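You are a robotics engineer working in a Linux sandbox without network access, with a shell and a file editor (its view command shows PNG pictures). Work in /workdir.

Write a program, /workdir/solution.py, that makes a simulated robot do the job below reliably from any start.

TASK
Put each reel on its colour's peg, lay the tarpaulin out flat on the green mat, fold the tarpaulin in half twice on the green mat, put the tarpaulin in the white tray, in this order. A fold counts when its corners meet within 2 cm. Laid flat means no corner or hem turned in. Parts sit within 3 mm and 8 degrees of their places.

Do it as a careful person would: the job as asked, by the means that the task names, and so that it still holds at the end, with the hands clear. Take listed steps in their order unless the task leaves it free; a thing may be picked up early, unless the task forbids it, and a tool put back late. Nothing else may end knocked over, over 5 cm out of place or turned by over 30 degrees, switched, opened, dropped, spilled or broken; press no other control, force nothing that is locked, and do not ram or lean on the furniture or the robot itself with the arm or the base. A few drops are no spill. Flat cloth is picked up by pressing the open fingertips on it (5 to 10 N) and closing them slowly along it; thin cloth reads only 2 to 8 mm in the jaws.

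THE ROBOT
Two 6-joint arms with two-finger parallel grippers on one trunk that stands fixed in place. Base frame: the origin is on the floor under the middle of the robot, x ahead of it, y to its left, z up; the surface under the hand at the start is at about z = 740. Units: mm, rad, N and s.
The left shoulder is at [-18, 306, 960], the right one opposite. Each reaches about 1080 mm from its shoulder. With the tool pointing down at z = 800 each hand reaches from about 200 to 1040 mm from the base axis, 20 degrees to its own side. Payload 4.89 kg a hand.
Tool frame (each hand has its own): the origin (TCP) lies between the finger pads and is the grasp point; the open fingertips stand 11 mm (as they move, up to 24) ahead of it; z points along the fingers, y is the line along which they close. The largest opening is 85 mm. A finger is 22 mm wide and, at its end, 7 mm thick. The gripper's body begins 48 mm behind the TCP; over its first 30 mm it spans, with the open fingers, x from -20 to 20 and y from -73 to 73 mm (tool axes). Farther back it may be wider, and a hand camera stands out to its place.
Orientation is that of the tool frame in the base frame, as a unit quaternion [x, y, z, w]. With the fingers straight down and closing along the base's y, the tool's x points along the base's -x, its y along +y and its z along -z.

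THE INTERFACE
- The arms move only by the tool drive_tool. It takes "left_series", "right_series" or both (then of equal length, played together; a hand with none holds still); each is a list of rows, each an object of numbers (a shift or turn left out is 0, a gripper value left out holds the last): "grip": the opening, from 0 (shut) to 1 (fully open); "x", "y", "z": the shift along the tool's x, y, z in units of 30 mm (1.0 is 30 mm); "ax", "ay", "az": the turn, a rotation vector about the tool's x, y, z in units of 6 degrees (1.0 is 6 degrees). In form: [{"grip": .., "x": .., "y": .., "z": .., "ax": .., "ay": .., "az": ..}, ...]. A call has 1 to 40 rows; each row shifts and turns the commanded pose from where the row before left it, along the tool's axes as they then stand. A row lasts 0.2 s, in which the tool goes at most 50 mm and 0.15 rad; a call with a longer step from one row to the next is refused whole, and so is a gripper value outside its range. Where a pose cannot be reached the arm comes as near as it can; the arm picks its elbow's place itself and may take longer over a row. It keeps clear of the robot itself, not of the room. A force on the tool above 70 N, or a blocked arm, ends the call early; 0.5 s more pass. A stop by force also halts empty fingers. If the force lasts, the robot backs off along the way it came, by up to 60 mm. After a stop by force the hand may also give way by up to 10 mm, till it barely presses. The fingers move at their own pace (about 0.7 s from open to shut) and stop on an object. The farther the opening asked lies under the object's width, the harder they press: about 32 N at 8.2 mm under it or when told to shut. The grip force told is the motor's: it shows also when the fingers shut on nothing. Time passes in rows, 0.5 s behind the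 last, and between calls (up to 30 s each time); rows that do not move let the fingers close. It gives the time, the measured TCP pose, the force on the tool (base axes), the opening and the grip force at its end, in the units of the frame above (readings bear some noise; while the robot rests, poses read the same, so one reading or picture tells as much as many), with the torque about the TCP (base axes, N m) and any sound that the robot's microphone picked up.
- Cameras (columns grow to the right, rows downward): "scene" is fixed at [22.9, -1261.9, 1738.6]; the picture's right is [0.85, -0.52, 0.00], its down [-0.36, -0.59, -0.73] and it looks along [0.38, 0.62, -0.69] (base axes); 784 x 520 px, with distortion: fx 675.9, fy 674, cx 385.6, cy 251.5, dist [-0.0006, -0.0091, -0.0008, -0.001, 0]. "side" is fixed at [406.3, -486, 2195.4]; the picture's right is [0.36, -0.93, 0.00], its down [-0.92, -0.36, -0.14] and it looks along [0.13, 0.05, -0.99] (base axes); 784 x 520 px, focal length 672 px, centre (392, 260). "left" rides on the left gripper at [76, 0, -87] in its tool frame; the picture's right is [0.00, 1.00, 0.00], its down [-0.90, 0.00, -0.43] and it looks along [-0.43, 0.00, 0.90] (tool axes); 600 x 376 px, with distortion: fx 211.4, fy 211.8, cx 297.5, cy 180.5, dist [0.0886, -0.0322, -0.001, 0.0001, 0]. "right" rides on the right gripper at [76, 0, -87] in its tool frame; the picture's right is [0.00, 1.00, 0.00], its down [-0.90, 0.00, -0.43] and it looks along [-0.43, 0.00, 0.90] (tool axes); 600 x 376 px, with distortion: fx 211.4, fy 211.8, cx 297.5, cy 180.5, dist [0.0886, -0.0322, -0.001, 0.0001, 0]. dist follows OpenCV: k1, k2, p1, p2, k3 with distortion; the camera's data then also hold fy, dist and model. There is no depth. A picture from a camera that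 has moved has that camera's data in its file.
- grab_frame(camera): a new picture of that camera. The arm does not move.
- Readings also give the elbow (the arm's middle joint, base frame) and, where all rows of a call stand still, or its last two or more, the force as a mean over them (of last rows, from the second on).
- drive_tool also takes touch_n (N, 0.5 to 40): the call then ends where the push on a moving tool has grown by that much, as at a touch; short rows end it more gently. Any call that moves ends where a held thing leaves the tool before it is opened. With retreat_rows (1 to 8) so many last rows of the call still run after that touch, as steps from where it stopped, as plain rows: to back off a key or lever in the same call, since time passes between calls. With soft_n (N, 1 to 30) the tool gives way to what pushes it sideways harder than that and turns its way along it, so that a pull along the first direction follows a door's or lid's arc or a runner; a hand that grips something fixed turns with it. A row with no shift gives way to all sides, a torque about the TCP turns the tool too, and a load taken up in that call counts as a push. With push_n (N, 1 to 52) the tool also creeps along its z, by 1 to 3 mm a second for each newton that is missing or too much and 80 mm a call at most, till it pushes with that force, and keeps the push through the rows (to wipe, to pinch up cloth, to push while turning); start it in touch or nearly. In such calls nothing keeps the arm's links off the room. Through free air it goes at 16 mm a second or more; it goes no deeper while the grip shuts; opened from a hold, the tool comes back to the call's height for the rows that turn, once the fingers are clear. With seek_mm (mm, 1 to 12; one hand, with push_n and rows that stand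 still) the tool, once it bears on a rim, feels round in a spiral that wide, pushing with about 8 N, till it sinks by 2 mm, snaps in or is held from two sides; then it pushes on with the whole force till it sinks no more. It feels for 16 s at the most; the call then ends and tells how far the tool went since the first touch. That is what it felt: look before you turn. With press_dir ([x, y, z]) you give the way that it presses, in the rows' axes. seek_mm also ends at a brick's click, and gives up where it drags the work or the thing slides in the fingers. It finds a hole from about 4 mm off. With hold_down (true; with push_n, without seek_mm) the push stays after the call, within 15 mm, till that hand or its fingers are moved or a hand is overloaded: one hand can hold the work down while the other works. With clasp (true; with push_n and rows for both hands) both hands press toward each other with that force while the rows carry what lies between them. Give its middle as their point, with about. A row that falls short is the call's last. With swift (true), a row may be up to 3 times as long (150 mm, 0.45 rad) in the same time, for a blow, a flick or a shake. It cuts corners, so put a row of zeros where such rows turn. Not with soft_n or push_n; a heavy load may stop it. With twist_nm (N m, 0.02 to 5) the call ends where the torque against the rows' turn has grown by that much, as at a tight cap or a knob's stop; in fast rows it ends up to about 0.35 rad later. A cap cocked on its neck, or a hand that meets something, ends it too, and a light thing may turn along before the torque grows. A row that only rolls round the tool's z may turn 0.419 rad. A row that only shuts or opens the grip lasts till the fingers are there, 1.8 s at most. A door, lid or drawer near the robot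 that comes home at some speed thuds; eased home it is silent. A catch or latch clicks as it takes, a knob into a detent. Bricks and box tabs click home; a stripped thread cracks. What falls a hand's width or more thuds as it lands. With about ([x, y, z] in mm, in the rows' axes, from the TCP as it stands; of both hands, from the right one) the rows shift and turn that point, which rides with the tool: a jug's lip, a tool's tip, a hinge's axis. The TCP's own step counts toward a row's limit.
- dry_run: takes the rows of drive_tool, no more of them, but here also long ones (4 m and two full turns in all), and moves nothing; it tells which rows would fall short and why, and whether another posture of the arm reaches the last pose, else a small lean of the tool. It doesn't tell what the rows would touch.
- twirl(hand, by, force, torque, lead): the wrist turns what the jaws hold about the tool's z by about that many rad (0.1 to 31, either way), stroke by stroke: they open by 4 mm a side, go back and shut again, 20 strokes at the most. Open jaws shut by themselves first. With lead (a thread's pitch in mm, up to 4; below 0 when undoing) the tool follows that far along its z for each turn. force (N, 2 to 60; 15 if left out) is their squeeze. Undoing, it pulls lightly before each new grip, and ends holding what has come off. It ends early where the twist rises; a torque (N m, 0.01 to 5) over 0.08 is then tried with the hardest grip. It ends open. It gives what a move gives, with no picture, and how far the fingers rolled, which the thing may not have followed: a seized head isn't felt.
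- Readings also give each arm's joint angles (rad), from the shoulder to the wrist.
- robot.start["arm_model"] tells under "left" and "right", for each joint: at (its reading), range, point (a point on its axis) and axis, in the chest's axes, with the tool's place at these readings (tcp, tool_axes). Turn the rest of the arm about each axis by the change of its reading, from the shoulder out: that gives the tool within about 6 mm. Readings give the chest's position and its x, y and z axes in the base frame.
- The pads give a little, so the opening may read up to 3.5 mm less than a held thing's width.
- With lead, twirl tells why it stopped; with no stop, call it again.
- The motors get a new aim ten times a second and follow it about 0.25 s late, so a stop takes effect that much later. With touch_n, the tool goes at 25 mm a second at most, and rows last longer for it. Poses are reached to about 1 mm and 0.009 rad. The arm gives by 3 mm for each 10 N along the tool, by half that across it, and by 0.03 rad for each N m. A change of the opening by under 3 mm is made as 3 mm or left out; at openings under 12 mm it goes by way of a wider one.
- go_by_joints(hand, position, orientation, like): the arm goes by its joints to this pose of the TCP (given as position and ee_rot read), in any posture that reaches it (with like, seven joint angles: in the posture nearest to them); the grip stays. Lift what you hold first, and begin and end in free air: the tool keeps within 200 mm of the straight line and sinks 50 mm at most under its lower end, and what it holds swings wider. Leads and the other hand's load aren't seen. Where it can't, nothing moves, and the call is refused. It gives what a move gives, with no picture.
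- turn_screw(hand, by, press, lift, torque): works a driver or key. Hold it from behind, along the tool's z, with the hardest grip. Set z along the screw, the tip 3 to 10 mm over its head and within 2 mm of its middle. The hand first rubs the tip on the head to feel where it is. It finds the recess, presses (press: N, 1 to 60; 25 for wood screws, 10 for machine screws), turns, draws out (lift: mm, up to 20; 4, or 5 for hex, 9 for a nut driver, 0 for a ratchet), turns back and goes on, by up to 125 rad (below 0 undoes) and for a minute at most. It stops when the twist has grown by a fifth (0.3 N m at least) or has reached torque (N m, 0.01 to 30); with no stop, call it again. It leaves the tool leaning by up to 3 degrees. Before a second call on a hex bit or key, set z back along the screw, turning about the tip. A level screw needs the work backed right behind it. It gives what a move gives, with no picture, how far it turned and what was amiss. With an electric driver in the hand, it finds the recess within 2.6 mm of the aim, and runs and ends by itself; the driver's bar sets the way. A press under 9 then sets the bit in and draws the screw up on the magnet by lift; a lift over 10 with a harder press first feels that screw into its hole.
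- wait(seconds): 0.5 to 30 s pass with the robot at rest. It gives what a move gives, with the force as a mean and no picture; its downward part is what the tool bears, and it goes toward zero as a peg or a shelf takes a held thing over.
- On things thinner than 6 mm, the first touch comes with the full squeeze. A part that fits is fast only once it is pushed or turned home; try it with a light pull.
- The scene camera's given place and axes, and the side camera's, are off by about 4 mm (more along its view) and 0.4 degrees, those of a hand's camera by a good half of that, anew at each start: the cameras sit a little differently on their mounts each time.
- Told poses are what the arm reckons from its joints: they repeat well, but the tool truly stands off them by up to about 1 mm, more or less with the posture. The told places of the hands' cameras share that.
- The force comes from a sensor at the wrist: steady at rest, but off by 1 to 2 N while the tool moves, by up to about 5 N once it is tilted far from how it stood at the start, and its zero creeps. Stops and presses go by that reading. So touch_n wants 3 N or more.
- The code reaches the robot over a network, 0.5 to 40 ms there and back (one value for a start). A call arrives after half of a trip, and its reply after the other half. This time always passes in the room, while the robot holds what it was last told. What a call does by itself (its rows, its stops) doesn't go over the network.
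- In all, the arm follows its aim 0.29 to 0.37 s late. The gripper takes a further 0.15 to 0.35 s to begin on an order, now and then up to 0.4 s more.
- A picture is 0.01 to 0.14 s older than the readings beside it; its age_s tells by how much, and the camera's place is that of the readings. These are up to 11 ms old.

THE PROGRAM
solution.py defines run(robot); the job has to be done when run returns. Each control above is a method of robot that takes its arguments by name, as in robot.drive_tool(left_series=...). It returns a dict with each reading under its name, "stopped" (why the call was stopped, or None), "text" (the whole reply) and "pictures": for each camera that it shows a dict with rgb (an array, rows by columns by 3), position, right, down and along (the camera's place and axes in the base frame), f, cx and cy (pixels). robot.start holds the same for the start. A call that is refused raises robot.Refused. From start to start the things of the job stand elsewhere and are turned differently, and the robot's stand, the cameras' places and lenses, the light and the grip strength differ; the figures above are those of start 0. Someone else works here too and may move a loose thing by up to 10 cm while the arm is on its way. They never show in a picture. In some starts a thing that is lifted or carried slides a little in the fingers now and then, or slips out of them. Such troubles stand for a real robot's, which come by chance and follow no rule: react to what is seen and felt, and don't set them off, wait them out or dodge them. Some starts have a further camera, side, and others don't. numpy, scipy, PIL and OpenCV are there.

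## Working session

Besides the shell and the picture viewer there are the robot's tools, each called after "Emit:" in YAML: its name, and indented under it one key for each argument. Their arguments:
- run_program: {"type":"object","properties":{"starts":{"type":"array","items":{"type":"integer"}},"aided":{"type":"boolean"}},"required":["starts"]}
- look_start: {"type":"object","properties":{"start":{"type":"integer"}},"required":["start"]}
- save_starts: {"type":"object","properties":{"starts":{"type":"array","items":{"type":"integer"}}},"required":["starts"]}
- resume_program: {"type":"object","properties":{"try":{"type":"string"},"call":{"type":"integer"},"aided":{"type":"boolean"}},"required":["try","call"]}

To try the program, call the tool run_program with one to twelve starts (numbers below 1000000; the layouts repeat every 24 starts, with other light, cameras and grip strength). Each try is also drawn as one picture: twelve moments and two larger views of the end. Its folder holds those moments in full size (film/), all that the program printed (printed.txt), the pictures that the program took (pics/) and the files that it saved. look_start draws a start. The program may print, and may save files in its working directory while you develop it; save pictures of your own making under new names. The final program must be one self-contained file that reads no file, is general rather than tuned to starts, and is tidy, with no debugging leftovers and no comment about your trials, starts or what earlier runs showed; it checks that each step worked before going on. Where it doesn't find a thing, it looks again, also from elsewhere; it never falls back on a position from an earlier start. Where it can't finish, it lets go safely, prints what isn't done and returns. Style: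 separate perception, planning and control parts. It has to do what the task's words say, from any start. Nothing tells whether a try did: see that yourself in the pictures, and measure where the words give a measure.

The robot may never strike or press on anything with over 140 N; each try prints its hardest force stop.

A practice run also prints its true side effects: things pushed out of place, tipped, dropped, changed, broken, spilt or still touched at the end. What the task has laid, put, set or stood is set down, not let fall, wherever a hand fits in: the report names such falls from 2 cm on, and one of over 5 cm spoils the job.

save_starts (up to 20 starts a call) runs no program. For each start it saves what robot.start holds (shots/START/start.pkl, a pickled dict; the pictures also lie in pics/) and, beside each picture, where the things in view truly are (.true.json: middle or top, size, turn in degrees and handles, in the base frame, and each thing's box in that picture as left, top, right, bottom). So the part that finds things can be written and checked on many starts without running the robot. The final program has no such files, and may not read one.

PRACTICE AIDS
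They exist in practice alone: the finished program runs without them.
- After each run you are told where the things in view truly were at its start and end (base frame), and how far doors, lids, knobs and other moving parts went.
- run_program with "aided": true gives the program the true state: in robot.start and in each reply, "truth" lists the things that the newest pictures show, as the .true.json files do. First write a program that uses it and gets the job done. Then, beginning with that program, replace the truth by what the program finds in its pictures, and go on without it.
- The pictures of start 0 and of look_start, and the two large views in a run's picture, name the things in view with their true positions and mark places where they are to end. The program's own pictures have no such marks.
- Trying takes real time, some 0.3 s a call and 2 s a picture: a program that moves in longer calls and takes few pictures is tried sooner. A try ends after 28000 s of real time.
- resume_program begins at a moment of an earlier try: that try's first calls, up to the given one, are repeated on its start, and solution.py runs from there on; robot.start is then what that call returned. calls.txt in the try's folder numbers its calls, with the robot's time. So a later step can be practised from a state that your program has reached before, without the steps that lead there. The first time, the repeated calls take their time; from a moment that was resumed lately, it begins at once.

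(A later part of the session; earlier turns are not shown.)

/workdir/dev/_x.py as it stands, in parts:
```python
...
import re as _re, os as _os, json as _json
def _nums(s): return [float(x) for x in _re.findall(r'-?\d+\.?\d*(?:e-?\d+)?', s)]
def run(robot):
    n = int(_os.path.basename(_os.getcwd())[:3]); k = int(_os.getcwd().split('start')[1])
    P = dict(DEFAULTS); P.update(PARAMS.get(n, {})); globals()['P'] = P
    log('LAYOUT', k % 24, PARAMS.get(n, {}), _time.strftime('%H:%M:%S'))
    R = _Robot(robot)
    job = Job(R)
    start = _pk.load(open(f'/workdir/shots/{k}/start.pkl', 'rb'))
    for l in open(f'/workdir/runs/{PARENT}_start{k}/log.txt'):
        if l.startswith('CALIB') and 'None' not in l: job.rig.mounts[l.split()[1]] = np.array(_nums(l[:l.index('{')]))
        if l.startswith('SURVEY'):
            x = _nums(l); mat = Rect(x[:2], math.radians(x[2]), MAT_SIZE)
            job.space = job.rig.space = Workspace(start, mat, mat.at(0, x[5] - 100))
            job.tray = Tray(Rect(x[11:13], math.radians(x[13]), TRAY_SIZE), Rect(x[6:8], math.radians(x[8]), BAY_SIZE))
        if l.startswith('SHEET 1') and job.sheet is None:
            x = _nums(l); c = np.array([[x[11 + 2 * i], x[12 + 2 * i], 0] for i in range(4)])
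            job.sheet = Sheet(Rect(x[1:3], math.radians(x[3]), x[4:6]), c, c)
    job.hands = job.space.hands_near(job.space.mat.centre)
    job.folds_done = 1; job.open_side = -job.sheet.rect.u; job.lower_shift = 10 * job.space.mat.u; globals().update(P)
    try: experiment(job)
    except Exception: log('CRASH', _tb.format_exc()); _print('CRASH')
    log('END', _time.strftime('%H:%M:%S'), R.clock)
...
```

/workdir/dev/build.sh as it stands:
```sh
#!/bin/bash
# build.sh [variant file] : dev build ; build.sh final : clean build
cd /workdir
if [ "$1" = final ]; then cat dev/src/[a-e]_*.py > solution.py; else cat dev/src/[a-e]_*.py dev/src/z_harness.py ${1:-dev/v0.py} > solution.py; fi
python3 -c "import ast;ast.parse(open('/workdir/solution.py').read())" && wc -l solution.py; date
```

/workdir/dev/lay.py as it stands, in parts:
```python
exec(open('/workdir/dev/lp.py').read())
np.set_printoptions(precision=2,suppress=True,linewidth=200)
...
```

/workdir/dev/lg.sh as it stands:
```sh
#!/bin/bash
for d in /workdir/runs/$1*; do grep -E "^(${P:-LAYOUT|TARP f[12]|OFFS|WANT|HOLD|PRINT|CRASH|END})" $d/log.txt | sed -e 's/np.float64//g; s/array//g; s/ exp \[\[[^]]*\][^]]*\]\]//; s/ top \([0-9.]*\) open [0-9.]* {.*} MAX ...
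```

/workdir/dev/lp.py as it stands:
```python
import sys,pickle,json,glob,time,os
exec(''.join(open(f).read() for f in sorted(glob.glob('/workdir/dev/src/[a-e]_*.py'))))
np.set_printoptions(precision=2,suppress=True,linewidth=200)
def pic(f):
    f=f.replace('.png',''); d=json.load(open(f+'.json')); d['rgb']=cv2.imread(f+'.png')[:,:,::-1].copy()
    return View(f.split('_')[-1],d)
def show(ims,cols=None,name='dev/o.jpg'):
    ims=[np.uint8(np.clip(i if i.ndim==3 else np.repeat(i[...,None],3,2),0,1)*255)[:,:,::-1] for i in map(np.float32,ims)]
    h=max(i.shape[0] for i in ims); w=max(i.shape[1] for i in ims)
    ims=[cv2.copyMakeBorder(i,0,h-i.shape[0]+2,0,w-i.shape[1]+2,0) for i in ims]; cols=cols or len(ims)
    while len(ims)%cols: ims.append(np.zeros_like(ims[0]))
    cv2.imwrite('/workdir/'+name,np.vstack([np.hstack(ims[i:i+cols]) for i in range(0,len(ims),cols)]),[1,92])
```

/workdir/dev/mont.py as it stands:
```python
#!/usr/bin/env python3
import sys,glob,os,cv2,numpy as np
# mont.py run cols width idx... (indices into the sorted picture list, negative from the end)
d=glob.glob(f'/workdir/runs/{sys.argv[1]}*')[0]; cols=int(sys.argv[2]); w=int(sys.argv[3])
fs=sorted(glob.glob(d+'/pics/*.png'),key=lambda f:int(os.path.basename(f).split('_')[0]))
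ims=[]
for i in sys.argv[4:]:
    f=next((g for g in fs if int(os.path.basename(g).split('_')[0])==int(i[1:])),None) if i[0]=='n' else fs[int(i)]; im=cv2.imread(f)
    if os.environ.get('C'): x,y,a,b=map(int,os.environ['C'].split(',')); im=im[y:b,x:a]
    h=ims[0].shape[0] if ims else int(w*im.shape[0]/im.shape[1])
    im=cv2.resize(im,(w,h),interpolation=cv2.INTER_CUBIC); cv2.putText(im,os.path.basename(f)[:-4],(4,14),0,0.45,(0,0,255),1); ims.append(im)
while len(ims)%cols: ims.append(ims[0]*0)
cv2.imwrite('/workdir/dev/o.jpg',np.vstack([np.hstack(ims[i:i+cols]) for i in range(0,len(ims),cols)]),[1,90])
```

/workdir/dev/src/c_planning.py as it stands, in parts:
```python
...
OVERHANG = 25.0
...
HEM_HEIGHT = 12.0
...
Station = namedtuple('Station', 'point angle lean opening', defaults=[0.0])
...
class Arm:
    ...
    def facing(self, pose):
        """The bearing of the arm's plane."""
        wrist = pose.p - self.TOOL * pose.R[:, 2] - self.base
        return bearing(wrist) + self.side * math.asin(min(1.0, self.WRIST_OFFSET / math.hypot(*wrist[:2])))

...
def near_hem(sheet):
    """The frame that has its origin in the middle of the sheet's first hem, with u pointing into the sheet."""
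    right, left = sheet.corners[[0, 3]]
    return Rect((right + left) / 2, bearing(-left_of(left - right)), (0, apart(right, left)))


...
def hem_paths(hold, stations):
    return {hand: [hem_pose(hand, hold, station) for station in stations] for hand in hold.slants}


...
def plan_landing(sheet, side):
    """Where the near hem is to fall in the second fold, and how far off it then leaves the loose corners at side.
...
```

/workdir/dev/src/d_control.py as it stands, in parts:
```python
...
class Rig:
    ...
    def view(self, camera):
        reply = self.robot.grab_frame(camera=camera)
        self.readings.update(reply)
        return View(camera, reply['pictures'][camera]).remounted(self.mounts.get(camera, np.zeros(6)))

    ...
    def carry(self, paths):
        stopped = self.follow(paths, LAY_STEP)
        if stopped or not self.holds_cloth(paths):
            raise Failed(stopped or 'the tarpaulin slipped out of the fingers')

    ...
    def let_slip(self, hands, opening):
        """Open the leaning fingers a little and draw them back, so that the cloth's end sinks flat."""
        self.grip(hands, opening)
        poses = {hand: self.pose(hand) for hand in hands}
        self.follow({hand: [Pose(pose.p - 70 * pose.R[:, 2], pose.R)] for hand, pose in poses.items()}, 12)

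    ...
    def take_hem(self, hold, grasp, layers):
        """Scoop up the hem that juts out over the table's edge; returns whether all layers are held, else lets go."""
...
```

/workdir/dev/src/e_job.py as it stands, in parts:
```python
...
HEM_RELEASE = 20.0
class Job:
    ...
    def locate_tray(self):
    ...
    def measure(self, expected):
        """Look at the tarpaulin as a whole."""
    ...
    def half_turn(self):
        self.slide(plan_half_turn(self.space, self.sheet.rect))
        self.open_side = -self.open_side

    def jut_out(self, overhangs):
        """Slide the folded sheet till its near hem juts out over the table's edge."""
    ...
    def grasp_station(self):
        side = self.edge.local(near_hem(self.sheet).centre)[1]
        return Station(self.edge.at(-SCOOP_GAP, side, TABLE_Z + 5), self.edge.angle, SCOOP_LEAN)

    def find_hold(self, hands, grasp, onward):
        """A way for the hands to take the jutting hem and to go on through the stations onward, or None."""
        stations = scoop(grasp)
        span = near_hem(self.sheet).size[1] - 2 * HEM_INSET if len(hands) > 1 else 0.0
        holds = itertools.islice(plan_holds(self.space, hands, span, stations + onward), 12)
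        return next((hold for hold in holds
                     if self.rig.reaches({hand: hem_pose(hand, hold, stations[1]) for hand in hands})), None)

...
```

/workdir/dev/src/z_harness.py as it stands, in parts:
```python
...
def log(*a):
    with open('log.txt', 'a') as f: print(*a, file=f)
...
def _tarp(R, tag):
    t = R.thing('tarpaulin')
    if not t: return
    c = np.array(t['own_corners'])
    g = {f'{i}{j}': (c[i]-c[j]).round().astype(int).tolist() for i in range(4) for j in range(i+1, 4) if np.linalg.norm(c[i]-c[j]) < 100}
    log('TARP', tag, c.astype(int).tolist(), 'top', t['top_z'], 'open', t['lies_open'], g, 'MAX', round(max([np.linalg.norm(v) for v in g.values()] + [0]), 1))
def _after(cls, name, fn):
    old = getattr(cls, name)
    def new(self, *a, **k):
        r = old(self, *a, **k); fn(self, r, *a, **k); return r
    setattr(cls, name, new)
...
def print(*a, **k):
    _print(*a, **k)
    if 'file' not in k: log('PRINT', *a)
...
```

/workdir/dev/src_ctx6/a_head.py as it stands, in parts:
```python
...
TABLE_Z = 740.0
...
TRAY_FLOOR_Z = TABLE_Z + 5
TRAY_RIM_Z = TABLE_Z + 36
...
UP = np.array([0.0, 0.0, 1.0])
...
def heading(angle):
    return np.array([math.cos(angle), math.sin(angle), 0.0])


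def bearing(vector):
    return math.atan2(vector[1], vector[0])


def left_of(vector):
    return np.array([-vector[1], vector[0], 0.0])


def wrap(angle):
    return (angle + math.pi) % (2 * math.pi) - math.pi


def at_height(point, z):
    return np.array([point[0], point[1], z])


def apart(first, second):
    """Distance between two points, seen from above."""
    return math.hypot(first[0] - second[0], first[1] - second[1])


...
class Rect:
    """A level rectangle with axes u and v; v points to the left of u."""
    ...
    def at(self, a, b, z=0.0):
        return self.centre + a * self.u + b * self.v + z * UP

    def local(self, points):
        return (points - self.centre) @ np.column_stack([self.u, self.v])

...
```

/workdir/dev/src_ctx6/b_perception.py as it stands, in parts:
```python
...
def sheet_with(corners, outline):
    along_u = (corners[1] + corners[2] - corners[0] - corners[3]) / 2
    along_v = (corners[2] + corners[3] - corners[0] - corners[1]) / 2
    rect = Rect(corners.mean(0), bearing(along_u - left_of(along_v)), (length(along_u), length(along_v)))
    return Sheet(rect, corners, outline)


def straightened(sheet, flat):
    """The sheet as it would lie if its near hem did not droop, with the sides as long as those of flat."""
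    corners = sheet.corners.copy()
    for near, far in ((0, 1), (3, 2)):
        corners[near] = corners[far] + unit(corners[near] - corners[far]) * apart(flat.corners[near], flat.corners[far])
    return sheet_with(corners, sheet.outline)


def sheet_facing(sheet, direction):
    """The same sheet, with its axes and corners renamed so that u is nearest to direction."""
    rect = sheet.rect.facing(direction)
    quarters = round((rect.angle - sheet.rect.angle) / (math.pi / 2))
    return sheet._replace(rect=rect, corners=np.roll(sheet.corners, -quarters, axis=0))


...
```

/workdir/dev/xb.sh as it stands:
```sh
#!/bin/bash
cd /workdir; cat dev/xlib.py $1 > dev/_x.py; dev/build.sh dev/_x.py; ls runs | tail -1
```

Emit:
resume_program:
  try: "028_start4"
  call: 156
  aided: true

```text
start 4: the program ran to its end; ended at 319 s after 28 calls; force stops 0; side effects: none; picture: runs/030_start4/film.png
truly, at the start (base frame, mm): red strap reel middle [800.0, 205.0, 755.0], turned 14.0 degrees; yellow strap reel middle [726.0, 212.0, 755.0], turned -153.0 degrees; green strap reel middle [841.0, 105.0, 755.0], turned 78.0 degrees; black strap reel middle [631.0, 281.0, 755.0], turned 128.0 degrees; tarpaulin middle [714.0, 602.0, 741.0], its own corners [[901.0, 741.0, 738.0], [541.0, 741.0, 739.0], [532.0, 471.0, 744.0], [893.0, 472.0, 743.0]], 100% lying open; green mat top [710.0, 290.0, 742.0], turned -90.0 degrees; white tray top [753.0, -45.0, 745.0], turned -90.0 degrees; white tray middle [715.0, -45.0, 758.0], turned -90.0 degrees; spare servo middle [632.0, -205.0, 750.0], turned -82.0 degrees; bearing packet middle [740.0, -205.0, 749.0], turned -96.0 degrees; spares box left front ear middle [625.0, -287.0, 741.0], turned to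 -0.0 degrees (shut 90.0, open 0.0); spares box left side middle [714.0, -287.0, 741.0], turned to -0.0 degrees (shut 90.0, open 0.0); spares box left back ear middle [802.0, -287.0, 741.0], turned to 0.0 degrees (shut 90.0, open 0.0); spares box front wall middle [625.0, -400.0, 741.0], turned to -0.0 degrees (shut 90.0, open 0.0); spares box wall top middle [595.0, -400.0, 741.0], turned to -0.0 degrees (shut 90.0, open 0.0); spares box inner wall middle [566.0, -400.0, 741.0], turned to -0.0 degrees (shut 90.0, open 0.0)
truly, at the end (base frame, mm): red strap reel middle [590.0, 29.0, 758.0], turned 15.0 degrees; yellow strap reel middle [590.0, -20.0, 758.0], turned 162.0 degrees; green strap reel middle [590.0, -69.0, 758.0], turned 74.0 degrees; black strap reel middle [590.0, -118.0, 758.0], turned 126.0 degrees; tarpaulin middle [748.0, -34.0, 761.0], its own corners [[813.0, -107.0, 746.0], [821.0, -90.0, 748.0], [819.0, -89.0, 746.0], [785.0, -75.0, 746.0]], 20% lying open; green mat top [710.0, 290.0, 742.0], turned -90.0 degrees; white tray top [753.0, -45.0, 745.0], turned -90.0 degrees; white tray middle [715.0, -45.0, 758.0], turned -90.0 degrees; bearing packet middle [740.0, -205.0, 749.0], turned -96.0 degrees; spare servo middle [632.0, -205.0, 750.0], turned -82.0 degrees; spares box left back ear middle [802.0, -287.0, 741.0], turned to 0.0 degrees (shut 90.0, open 0.0); spares box left side middle [714.0, -287.0, 741.0], turned to -0.0 degrees (shut 90.0, open 0.0); spares box left lid wing middle [892.0, -297.0, 741.0], turned to 0.0 degrees (shut 90.0, open 0.0); spares box left front ear middle [625.0, -287.0, 741.0], turned to -0.0 degrees (shut 90.0, open 0.0); spares box back wall middle [803.0, -400.0, 741.0], turned to -0.0 degrees (shut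 90.0, open 0.0); spares box inner wall middle [566.0, -400.0, 741.0], turned to -0.0 degrees (shut 90.0, open 0.0)
truly, parts that move: spares box left front ear turns from 90 (shut) to 0 (open) degrees: -0 at the start, -0 to -0 on the way, -0 at the end; spares box left side turns from 90 (shut) to 0 (open) degrees: -0 at the start, -0 to -0 on the way, -0 at the end; spares box left back ear turns from 90 (shut) to 0 (open) degrees: 0 at the start, 0 to 0 on the way, 0 at the end; spares box front wall turns from 90 (shut) to 0 (open) degrees: -0 at the start, -0 to -0 on the way, -0 at the end; spares box wall top turns from 90 (shut) to 0 (open) degrees: -0 at the start, -0 to -0 on the way, -0 at the end; spares box inner wall turns from 90 (shut) to 0 (open) degrees: -0 at the start, -0 to -0 on the way, -0 at the end; spares box left lid wing turns from 90 (shut) to 0 (open) degrees: 0 at the start, 0 to 0 on the way, 0 at the end; spares box back wall turns from 90 (shut) to 0 (open) degrees: -0 at the start, -0 to -0 on the way, -0 at the end
```

Emit:
resume_program:
  try: "028_start4"
  call: 156
  aided: true

```text
start 4: the program ran to its end; ended at 337 s after 35 calls; force stops 0; side effects: none; picture: runs/031_start4/film.png
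truly, at the start (base frame, mm): red strap reel middle [800.0, 205.0, 755.0], turned 14.0 degrees; yellow strap reel middle [726.0, 212.0, 755.0], turned -153.0 degrees; green strap reel middle [841.0, 105.0, 755.0], turned 78.0 degrees; black strap reel middle [631.0, 281.0, 755.0], turned 128.0 degrees; tarpaulin middle [714.0, 602.0, 741.0], its own corners [[901.0, 741.0, 738.0], [541.0, 741.0, 739.0], [532.0, 471.0, 744.0], [893.0, 472.0, 743.0]], 100% lying open; green mat top [710.0, 290.0, 742.0], turned -90.0 degrees; white tray top [753.0, -45.0, 745.0], turned -90.0 degrees; white tray middle [715.0, -45.0, 758.0], turned -90.0 degrees; spare servo middle [632.0, -205.0, 750.0], turned -82.0 degrees; bearing packet middle [740.0, -205.0, 749.0], turned -96.0 degrees; spares box left front ear middle [625.0, -287.0, 741.0], turned to -0.0 degrees (shut 90.0, open 0.0); spares box left side middle [714.0, -287.0, 741.0], turned to -0.0 degrees (shut 90.0, open 0.0); spares box left back ear middle [802.0, -287.0, 741.0], turned to 0.0 degrees (shut 90.0, open 0.0); spares box front wall middle [625.0, -400.0, 741.0], turned to -0.0 degrees (shut 90.0, open 0.0); spares box wall top middle [595.0, -400.0, 741.0], turned to -0.0 degrees (shut 90.0, open 0.0); spares box inner wall middle [566.0, -400.0, 741.0], turned to -0.0 degrees (shut 90.0, open 0.0)
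truly, at the end (base frame, mm): red strap reel middle [590.0, 29.0, 758.0], turned 15.0 degrees; yellow strap reel middle [590.0, -20.0, 758.0], turned 162.0 degrees; green strap reel middle [590.0, -69.0, 758.0], turned 74.0 degrees; black strap reel middle [590.0, -118.0, 758.0], turned 126.0 degrees; tarpaulin middle [769.0, -17.0, 759.0], its own corners [[692.0, 44.0, 750.0], [694.0, 37.0, 748.0], [691.0, 41.0, 746.0], [704.0, 40.0, 746.0]], 18% lying open; green mat top [710.0, 290.0, 742.0], turned -90.0 degrees; white tray top [753.0, -45.0, 745.0], turned -90.0 degrees; white tray middle [715.0, -45.0, 758.0], turned -90.0 degrees; bearing packet middle [740.0, -205.0, 749.0], turned -96.0 degrees; spare servo middle [632.0, -205.0, 750.0], turned -82.0 degrees; spares box left back ear middle [802.0, -287.0, 741.0], turned to 0.0 degrees (shut 90.0, open 0.0); spares box left side middle [714.0, -287.0, 741.0], turned to -0.0 degrees (shut 90.0, open 0.0); spares box left lid wing middle [892.0, -297.0, 741.0], turned to 0.0 degrees (shut 90.0, open 0.0); spares box left front ear middle [625.0, -287.0, 741.0], turned to -0.0 degrees (shut 90.0, open 0.0); spares box back wall middle [803.0, -400.0, 741.0], turned to -0.0 degrees (shut 90.0, open 0.0); spares box middle [714.0, -400.0, 741.0], turned -90.0 degrees
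truly, parts that move: spares box left front ear turns from 90 (shut) to 0 (open) degrees: -0 at the start, -0 to -0 on the way, -0 at the end; spares box left side turns from 90 (shut) to 0 (open) degrees: -0 at the start, -0 to -0 on the way, -0 at the end; spares box left back ear turns from 90 (shut) to 0 (open) degrees: 0 at the start, 0 to 0 on the way, 0 at the end; spares box front wall turns from 90 (shut) to 0 (open) degrees: -0 at the start, -0 to -0 on the way, -0 at the end; spares box wall top turns from 90 (shut) to 0 (open) degrees: -0 at the start, -0 to -0 on the way, -0 at the end; spares box inner wall turns from 90 (shut) to 0 (open) degrees: -0 at the start, -0 to -0 on the way, -0 at the end; spares box left lid wing turns from 90 (shut) to 0 (open) degrees: 0 at the start, 0 to 0 on the way, 0 at the end; spares box back wall turns from 90 (shut) to 0 (open) degrees: -0 at the start, -0 to -0 on the way, -0 at the end
```

```bash
cd /workdir; for r in 030 031; do P="LAYOUT|TARP (f2|carry)|SHEET 2|OFFS|WANT|HOLD|PRINT|CRASH" dev/lg.sh $r; done; python3 dev/mont.py 030 3 500 -3 -2 -1; cp dev/o.jpg /tmp/a.jpg; python3 dev/mont.py 031 3 500 -3 -2 -1; python3 -c "
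import cv2,numpy as np; cv2.imwrite('dev/o.jpg',np.vstack([cv2.imread('/tmp/a.jpg'),cv2.imread('dev/o.jpg')]))"
```

```text
LAYOUT 4 {} 20:36:55
SHEET 2 [[692.5 204.1] 4.9 [133.3 182.3]] [[636,107],[764,120],[753,300],[617,289]]
TARP f2 [[764,121,749],[762,126,747],[764,121,745],[754,123,743]] top 762.0 MAX 11.8
SHEET 2 [[540.9 193. ] -1.1 [133.4 178.1]] [[474,106],[603,102],[612,283],[474,281]]
TARP f2 [[603,103,749],[602,109,747],[603,104,745],[594,107,743]] top 761.0 MAX 11.5
HOLD True 0 {'right': (-0.0)} open [85.1,4.0]
TARP carry [[834,-97,803],[841,-92,800],[827,-93,793],[803,-78,799]] top 940.0 MAX 40.5
TARP carry [[820,-108,746],[827,-95,753],[825,-95,746],[792,-78,746]] top 787.0 MAX 41.0
SHEET 2 [[742.3 -24.9] -0.6 [115.6 133.5]] [[691,-76],[806,-106],[794,42],[679,41]]
TARP f2 [[813,-107,746],[821,-90,748],[819,-89,746],[785,-75,746]] top 790.0 MAX 42.5
LAYOUT 4 {'MODE': 'hem','OFF': 50} 20:41:09
SHEET 2 [[691.8 202.8] 4.9 [135.8 185. ]] [[632,101],[765,120],[754,301],[617,290]]
TARP f2 [[764,121,749],[762,126,747],[764,121,745],[754,123,743]] top 762.0 MAX 11.8
SHEET 2 [[694.  198.7] -179.5 [139.4 178.7]] [[761,288],[625,288],[624,109],[766,110]]
TARP f2 [[626,288,748],[628,282,747],[626,288,745],[636,286,743]] top 762.0 MAX 11.4
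SHEET 2 [[546.7 189.2] 0.8 [128.2 178.3]] [[487,101],[612,99],[610,279],[479,277]]
TARP f2 [[477,282,738],[479,276,737],[478,281,735],[488,278,736]] top 762.0 MAX 11.9
HOLD True -100 {'right': (-0.0)} open [84.8,4.3]
TARP carry [[811,45,934],[811,39,930],[810,44,929],[815,42,917]] top 934.0 MAX 17.7
TARP carry [[709,46,783],[709,39,779],[706,44,777],[711,42,763]] top 795.0 MAX 20.5
SHEET 2 [[769.5  -8.3] 3.7 [133.9 121.4]] [[714,-57],[845,-79],[828,58],[691,45]]
TARP f2 [[692,44,750],[694,37,748],[691,41,746],[704,40,746]] top 789.0 MAX 13.3
```

View /workdir/dev/o.jpg

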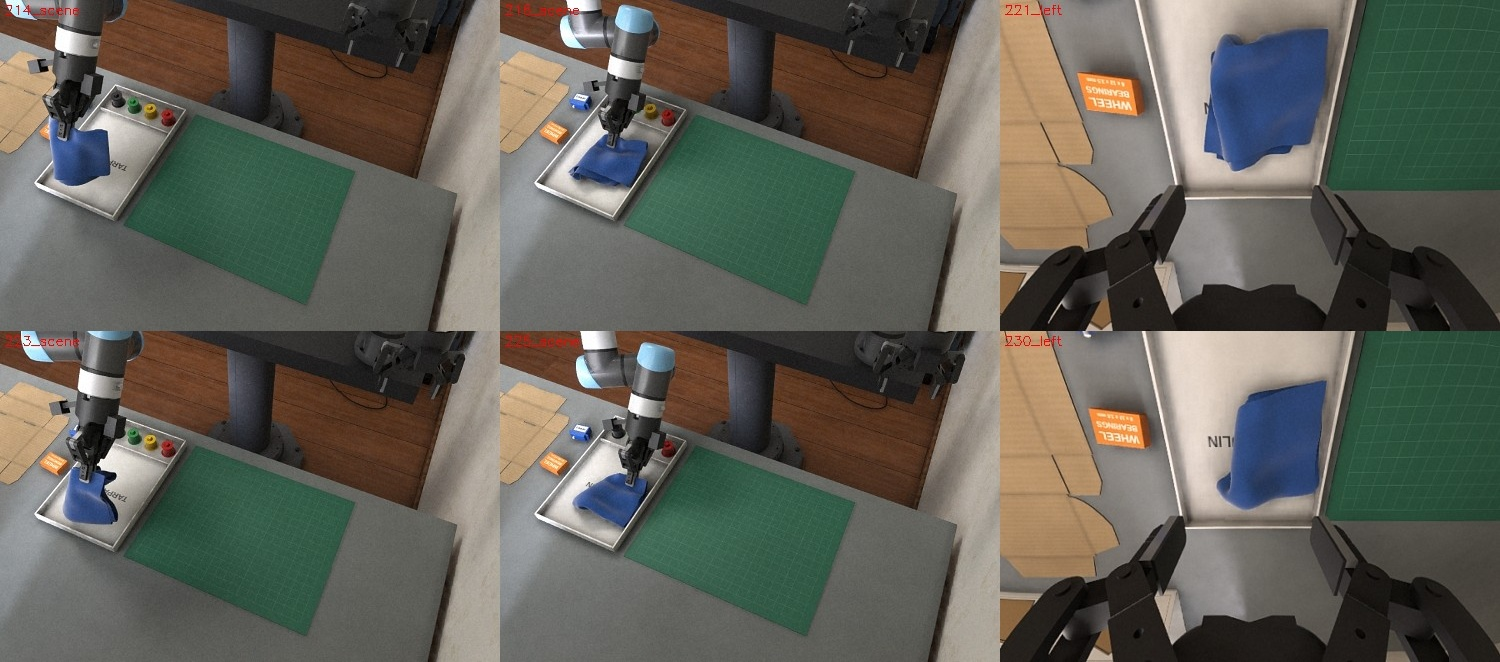

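```bash
cd /workdir; cat > dev/x8.py <<'E'
PARENT = '016'
DEFAULTS = {'MODE': 'hem', 'HS': ('right',), 'OFF': 0, 'LEAN': 0.6}
PARAMS = {32: {}, 33: {'OFF': 25}}
def _cs(rig, r, paths):
    rig.view('scene'); _tarp(rig.robot, 'carry')
_after(Rig, 'carry', _cs)
def into_the_bay(start, sheet, bay):
    askew = wrap(bearing(sheet.rect.centre - near_hem(sheet).centre) - start.angle)
    depths, sides = Rect(start.point, start.angle + askew, (0, 0)).local(sheet.corners).T
    hang = depths.max()
    end = bay.at(45, -(sides.min() + sides.max()) / 2, TRAY_FLOOR_Z)
    clear = TRAY_RIM_Z + hang + 25
    lift = [Station(at_height(start.point + way * heading(start.angle), z), start.angle, lean)
            for way, z, lean in ((5, TABLE_Z + 30, 0.7), (60, TABLE_Z + hang, 0.3), (90, clear, 0))]
    landing = [(100, clear - TRAY_FLOOR_Z, 0), (100, hang + 5, 0), (72, hang - 12, 0.2), (30, hang - 50, 0.4), (0, HEM_HEIGHT + 3, LEAN)]
    return lift + [Station(end - way * bay.u + height * UP, bay.angle + askew, -lean) for way, height, lean in landing]
def experiment(job):
    self = job
    job.folds_done = 2; job.measure(Rect((691.8, 203.1), math.radians(4.9), (135, 185)))
    job.open_side = -job.space.mat.v
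    self.half_turn()
    self.jut_out([OVERHANG + 7, OVERHANG])
    self.locate_tray()
    rig, grasp = self.rig, self.grasp_station()
    bay = self.tray.bay.facing(self.edge.u)
    stations = into_the_bay(grasp, self.sheet, bay)
    hold = self.find_hold(HS, grasp, stations)
    if len(HS) == 1: hold = hold._replace(span=-2 * OFF)
    self.take_hem(hold, grasp, stations)
    rig.carry(hem_paths(hold, stations[:4]))
    rig.carry(hem_paths(hold, stations[4:]))
    rig.let_slip(hold.slants, HEM_RELEASE - 4)
    self.measure(Rect(bay.centre, bay.angle, self.sheet.rect.size))
E
dev/xb.sh dev/x8.py; cat > dev/m2.sh <<'E'
#!/bin/bash
# m2.sh "runs" cols width idx... : one row per run
cd /workdir; rs=$1; shift; i=0; for r in $rs; do python3 dev/mont.py $r "$@"; cp dev/o.jpg /tmp/m$i.jpg; i=$((i+1)); done
python3 -c "
import cv2,numpy as np
ims=[cv2.imread(f'/tmp/m{k}.jpg') for k in range($i)]; w=max(i.shape[1] for i in ims)
cv2.imwrite('dev/o.jpg',np.vstack([cv2.copyMakeBorder(i,0,0,0,w-i.shape[1],0) for i in ims]))"
E
chmod +x dev/m2.sh
```

```text
1869 solution.py
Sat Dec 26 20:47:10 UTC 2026
031_start4
```

Emit:
resume_program:
  try: "028_start4"
  call: 156
  aided: true

```text
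start 4: the program ran to its end; ended at 336 s after 35 calls; force stops 0; side effects: none; picture: runs/032_start4/film.png
truly, at the start (base frame, mm): red strap reel middle [800.0, 205.0, 755.0], turned 14.0 degrees; yellow strap reel middle [726.0, 212.0, 755.0], turned -153.0 degrees; green strap reel middle [841.0, 105.0, 755.0], turned 78.0 degrees; black strap reel middle [631.0, 281.0, 755.0], turned 128.0 degrees; tarpaulin middle [714.0, 602.0, 741.0], its own corners [[901.0, 741.0, 738.0], [541.0, 741.0, 739.0], [532.0, 471.0, 744.0], [893.0, 472.0, 743.0]], 100% lying open; green mat top [710.0, 290.0, 742.0], turned -90.0 degrees; white tray top [753.0, -45.0, 745.0], turned -90.0 degrees; white tray middle [715.0, -45.0, 758.0], turned -90.0 degrees; spare servo middle [632.0, -205.0, 750.0], turned -82.0 degrees; bearing packet middle [740.0, -205.0, 749.0], turned -96.0 degrees; spares box left front ear middle [625.0, -287.0, 741.0], turned to -0.0 degrees (shut 90.0, open 0.0); spares box left side middle [714.0, -287.0, 741.0], turned to -0.0 degrees (shut 90.0, open 0.0); spares box left back ear middle [802.0, -287.0, 741.0], turned to 0.0 degrees (shut 90.0, open 0.0); spares box front wall middle [625.0, -400.0, 741.0], turned to -0.0 degrees (shut 90.0, open 0.0); spares box wall top middle [595.0, -400.0, 741.0], turned to -0.0 degrees (shut 90.0, open 0.0); spares box inner wall middle [566.0, -400.0, 741.0], turned to -0.0 degrees (shut 90.0, open 0.0)
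truly, at the end (base frame, mm): red strap reel middle [590.0, 29.0, 758.0], turned 15.0 degrees; yellow strap reel middle [590.0, -20.0, 758.0], turned 162.0 degrees; green strap reel middle [590.0, -69.0, 758.0], turned 74.0 degrees; black strap reel middle [590.0, -118.0, 758.0], turned 126.0 degrees; tarpaulin middle [768.0, -44.0, 754.0], its own corners [[848.0, 35.0, 746.0], [838.0, 34.0, 748.0], [830.0, 43.0, 747.0], [742.0, -33.0, 761.0]], 24% lying open; green mat top [710.0, 290.0, 742.0], turned -90.0 degrees; white tray top [753.0, -45.0, 745.0], turned -90.0 degrees; white tray middle [715.0, -45.0, 758.0], turned -90.0 degrees; bearing packet middle [740.0, -205.0, 749.0], turned -96.0 degrees; spare servo middle [632.0, -205.0, 750.0], turned -82.0 degrees; spares box left back ear middle [802.0, -287.0, 741.0], turned to 0.0 degrees (shut 90.0, open 0.0); spares box left side middle [714.0, -287.0, 741.0], turned to -0.0 degrees (shut 90.0, open 0.0); spares box left lid wing middle [892.0, -297.0, 741.0], turned to 0.0 degrees (shut 90.0, open 0.0); spares box left front ear middle [625.0, -287.0, 741.0], turned to -0.0 degrees (shut 90.0, open 0.0); spares box inner wall middle [566.0, -400.0, 741.0], turned to -0.0 degrees (shut 90.0, open 0.0); spares box wall top middle [595.0, -400.0, 741.0], turned to -0.0 degrees (shut 90.0, open 0.0)
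truly, parts that move: spares box left front ear turns from 90 (shut) to 0 (open) degrees: -0 at the start, -0 to -0 on the way, -0 at the end; spares box left side turns from 90 (shut) to 0 (open) degrees: -0 at the start, -0 to -0 on the way, -0 at the end; spares box left back ear turns from 90 (shut) to 0 (open) degrees: 0 at the start, 0 to 0 on the way, 0 at the end; spares box front wall turns from 90 (shut) to 0 (open) degrees: -0 at the start, -0 to -0 on the way, -0 at the end; spares box wall top turns from 90 (shut) to 0 (open) degrees: -0 at the start, -0 to -0 on the way, -0 at the end; spares box inner wall turns from 90 (shut) to 0 (open) degrees: -0 at the start, -0 to -0 on the way, -0 at the end; spares box left lid wing turns from 90 (shut) to 0 (open) degrees: 0 at the start, 0 to 0 on the way, 0 at the end; spares box back wall turns from 90 (shut) to 0 (open) degrees: -0 at the start, -0 to -0 on the way, -0 at the end
```

Emit:
resume_program:
  try: "028_start4"
  call: 156
  aided: true

```text
start 4: the program ran to its end; ended at 336 s after 36 calls; force stops 0; side effects: none; picture: runs/033_start4/film.png
truly, at the start (base frame, mm): red strap reel middle [800.0, 205.0, 755.0], turned 14.0 degrees; yellow strap reel middle [726.0, 212.0, 755.0], turned -153.0 degrees; green strap reel middle [841.0, 105.0, 755.0], turned 78.0 degrees; black strap reel middle [631.0, 281.0, 755.0], turned 128.0 degrees; tarpaulin middle [714.0, 602.0, 741.0], its own corners [[901.0, 741.0, 738.0], [541.0, 741.0, 739.0], [532.0, 471.0, 744.0], [893.0, 472.0, 743.0]], 100% lying open; green mat top [710.0, 290.0, 742.0], turned -90.0 degrees; white tray top [753.0, -45.0, 745.0], turned -90.0 degrees; white tray middle [715.0, -45.0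, 758.0], turned -90.0 degrees; spare servo middle [632.0, -205.0, 750.0], turned -82.0 degrees; bearing packet middle [740.0, -205.0, 749.0], turned -96.0 degrees; spares box left front ear middle [625.0, -287.0, 741.0], turned to -0.0 degrees (shut 90.0, open 0.0); spares box left side middle [714.0, -287.0, 741.0], turned to -0.0 degrees (shut 90.0, open 0.0); spares box left back ear middle [802.0, -287.0, 741.0], turned to 0.0 degrees (shut 90.0, open 0.0); spares box front wall middle [625.0, -400.0, 741.0], turned to -0.0 degrees (shut 90.0, open 0.0); spares box wall top middle [595.0, -400.0, 741.0], turned to -0.0 degrees (shut 90.0, open 0.0); spares box inner wall middle [566.0, -400.0, 741.0], turned to -0.0 degrees (shut 90.0, open 0.0)
truly, at the end (base frame, mm): red strap reel middle [590.0, 29.0, 758.0], turned 15.0 degrees; yellow strap reel middle [590.0, -20.0, 758.0], turned 162.0 degrees; green strap reel middle [590.0, -69.0, 758.0], turned 74.0 degrees; black strap reel middle [590.0, -118.0, 758.0], turned 126.0 degrees; tarpaulin middle [764.0, -40.0, 753.0], its own corners [[831.0, 46.0, 746.0], [820.0, 39.0, 748.0], [824.0, 44.0, 748.0], [807.0, 46.0, 757.0]], 24% lying open; green mat top [710.0, 290.0, 742.0], turned -90.0 degrees; white tray top [753.0, -45.0, 745.0], turned -90.0 degrees; white tray middle [715.0, -45.0, 758.0], turned -90.0 degrees; bearing packet middle [740.0, -205.0, 749.0], turned -96.0 degrees; spare servo middle [632.0, -205.0, 750.0], turned -82.0 degrees; spares box left back ear middle [802.0, -287.0, 741.0], turned to 0.0 degrees (shut 90.0, open 0.0); spares box left side middle [714.0, -287.0, 741.0], turned to -0.0 degrees (shut 90.0, open 0.0); spares box left lid wing middle [892.0, -297.0, 741.0],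 turned to 0.0 degrees (shut 90.0, open 0.0); spares box left front ear middle [625.0, -287.0, 741.0], turned to -0.0 degrees (shut 90.0, open 0.0); spares box inner wall middle [566.0, -400.0, 741.0], turned to -0.0 degrees (shut 90.0, open 0.0); spares box wall top middle [595.0, -400.0, 741.0], turned to -0.0 degrees (shut 90.0, open 0.0)
truly, parts that move: spares box left front ear turns from 90 (shut) to 0 (open) degrees: -0 at the start, -0 to -0 on the way, -0 at the end; spares box left side turns from 90 (shut) to 0 (open) degrees: -0 at the start, -0 to -0 on the way, -0 at the end; spares box left back ear turns from 90 (shut) to 0 (open) degrees: 0 at the start, 0 to 0 on the way, 0 at the end; spares box front wall turns from 90 (shut) to 0 (open) degrees: -0 at the start, -0 to -0 on the way, -0 at the end; spares box wall top turns from 90 (shut) to 0 (open) degrees: -0 at the start, -0 to -0 on the way, -0 at the end; spares box inner wall turns from 90 (shut) to 0 (open) degrees: -0 at the start, -0 to -0 on the way, -0 at the end; spares box left lid wing turns from 90 (shut) to 0 (open) degrees: 0 at the start, 0 to 0 on the way, 0 at the end; spares box back wall turns from 90 (shut) to 0 (open) degrees: -0 at the start, -0 to -0 on the way, -0 at the end
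```

```bash
cd /workdir; for r in 032 033; do P="LAYOUT|TARP (f2|carry)|SHEET 2|OFFS|WANT|HOLD|PRINT|CRASH" dev/lg.sh $r | tail -5; done; dev/m2.sh "032 033" 3 500 -3 -2 -1
```

```text
HOLD True 0 {'right': (0.6)} open [84.8,4.3]
TARP carry [[650,20,916],[650,8,910],[638,6,913],[648,-40,877]] top 939.0 MAX 71.6
TARP carry [[847,31,748],[836,27,748],[830,34,748],[738,-30,759]] top 780.0 MAX 17.3
SHEET 2 [[774.3 -48.4] -1.1 [131.2 168.6]] [[712,-135],[834,-130],[846,31],[706,40]]
TARP f2 [[848,35,746],[838,34,748],[830,43,747],[742,-33,761]] top 775.0 MAX 19.7
HOLD True -50 {'right': (0.6)} open [84.8,4.3]
TARP carry [[707,46,935],[701,39,933],[698,44,933],[693,42,920]] top 935.0 MAX 20.9
TARP carry [[826,44,770],[814,39,769],[818,43,772],[801,44,769]] top 780.0 MAX 25.0
SHEET 2 [[767.3 -40.2] -2.8 [129.4 182.4]] [[698,-128],[833,-135],[830,43],[708,59]]
TARP f2 [[831,46,746],[820,39,748],[824,44,748],[807,46,757]] top 770.0 MAX 26.4
```

View /workdir/dev/o.jpg

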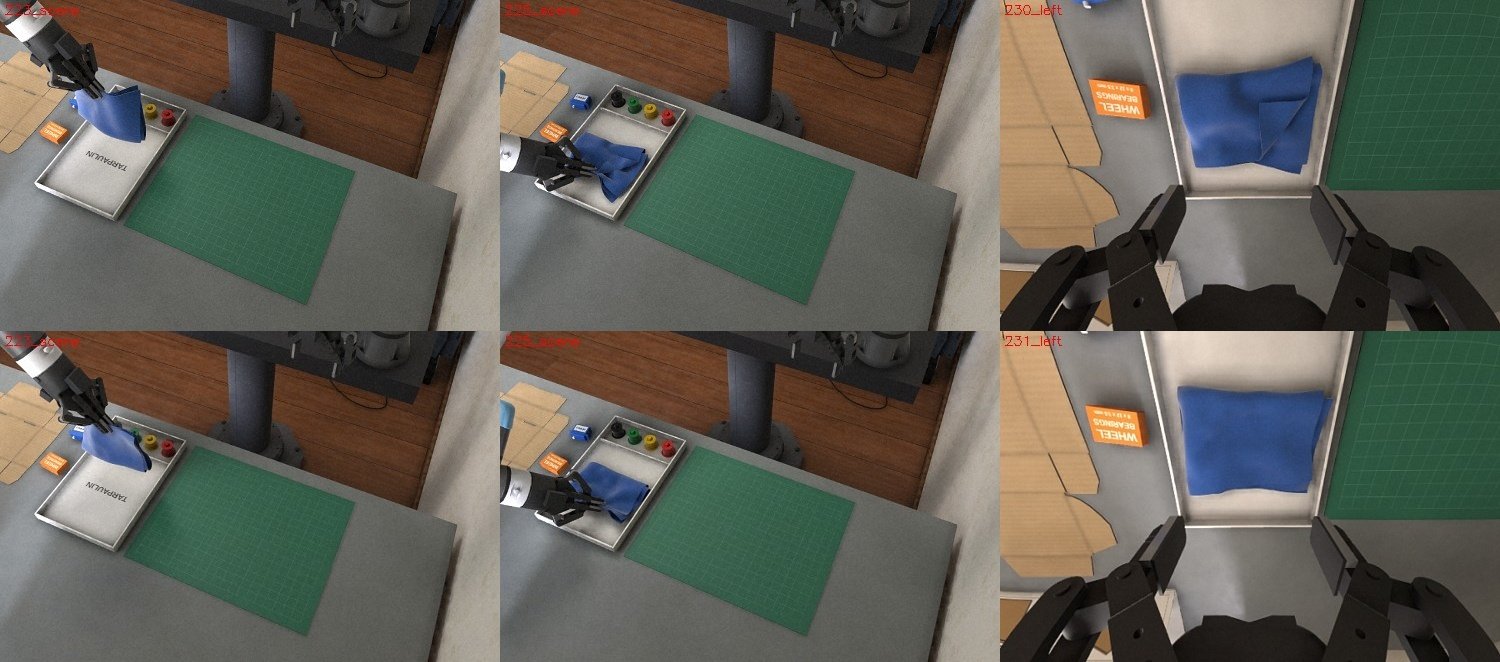

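```bash
cd /workdir; cat > dev/t18.py <<'E'
exec(open('/workdir/dev/lp.py').read())
import re
def nums(s): return [float(x) for x in re.findall(r'-?\d+\.?\d*(?:e-?\d+)?', s)]
for d in sorted(glob.glob('runs/02[6-9]_*'))+sorted(glob.glob('runs/03[4-9]_*')):
    L=open(d+'/log.txt').read().split('\n')
    io=next((i for i,l in enumerate(L) if l.startswith('OFFS')),None)
    if io is None: continue
    sh=[]
    for l in L[:io]:
        if l.startswith('SHEET 1'):
            x=nums(l); c=np.array([[x[11+2*i],x[12+2*i],0] for i in range(4)]); sh.append(sheet_facing(sheet_with(c,None),heading(0)))
    flat=[s for s in sh if s.rect.size[0]>271.5][-1]
    s=straightened(sh[-1],flat); far,w=plan_landing(s,-1)
    mv=[l for l in L[:io] if 'rows' in l][-1]
    p=[np.array(nums(m)) for m in re.findall(r"'[lr]', (\[[^]]*\])",mv)]
    mid=(p[0]+p[1])/2; ang=bearing(-left_of(p[0]-p[1]))
    o=nums(L[io].replace('OFFS -1','OFFS'))
    print(d,'tcp mid in far',far.local(mid),'ang',round(math.degrees(ang-far.angle),1),'span',round(apart(*p)),'hem',round(far.size[1]),'flap',o[4],'offs',o[:4],'wanted',w, 'right',far.local(p[1]))
E
python3 dev/t18.py
```

```text
runs/026_start4 tcp mid in far [-14.13   0.48] ang -0.2 span 142 hem 170 flap 23.5 offs [-1.3, 2.6, 18.9, 8.4] wanted [-1.33  1.63] right [-14.38 -70.74]
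runs/027_start5 tcp mid in far [-13.75  -0.02] ang -1.7 span 133 hem 171 flap 24.3 offs [-5.6, -1.0, 11.2, 13.1] wanted [-1.29  1.58] right [-15.76 -66.42]
runs/027_start6 tcp mid in far [-13.77  -4.2 ] ang -1.3 span 146 hem 172 flap 24.3 offs [2.3, -2.2, 19.8, 11.1] wanted [-1.65  2.02] right [-15.47 -77.09]
runs/027_start8 tcp mid in far [-13.     1.39] ang -1.0 span 135 hem 171 flap 24.0 offs [-4.1, 1.1, 13.4, 13.1] wanted [-1.39  1.7 ] right [-14.14 -65.85]
runs/027_start9 tcp mid in far [-12.21   0.25] ang -0.6 span 134 hem 172 flap 23.7 offs [-1.4, -0.6, 18.7, 11.9] wanted [-1.77  2.18] right [-12.89 -66.92]
runs/028_start4 tcp mid in far [-14.79  -4.97] ang -0.1 span 143 hem 173 flap 23.7 offs [2.7, 7.0, 16.2, 13.1] wanted [-1.26  1.55] right [-14.9  -76.22]
```

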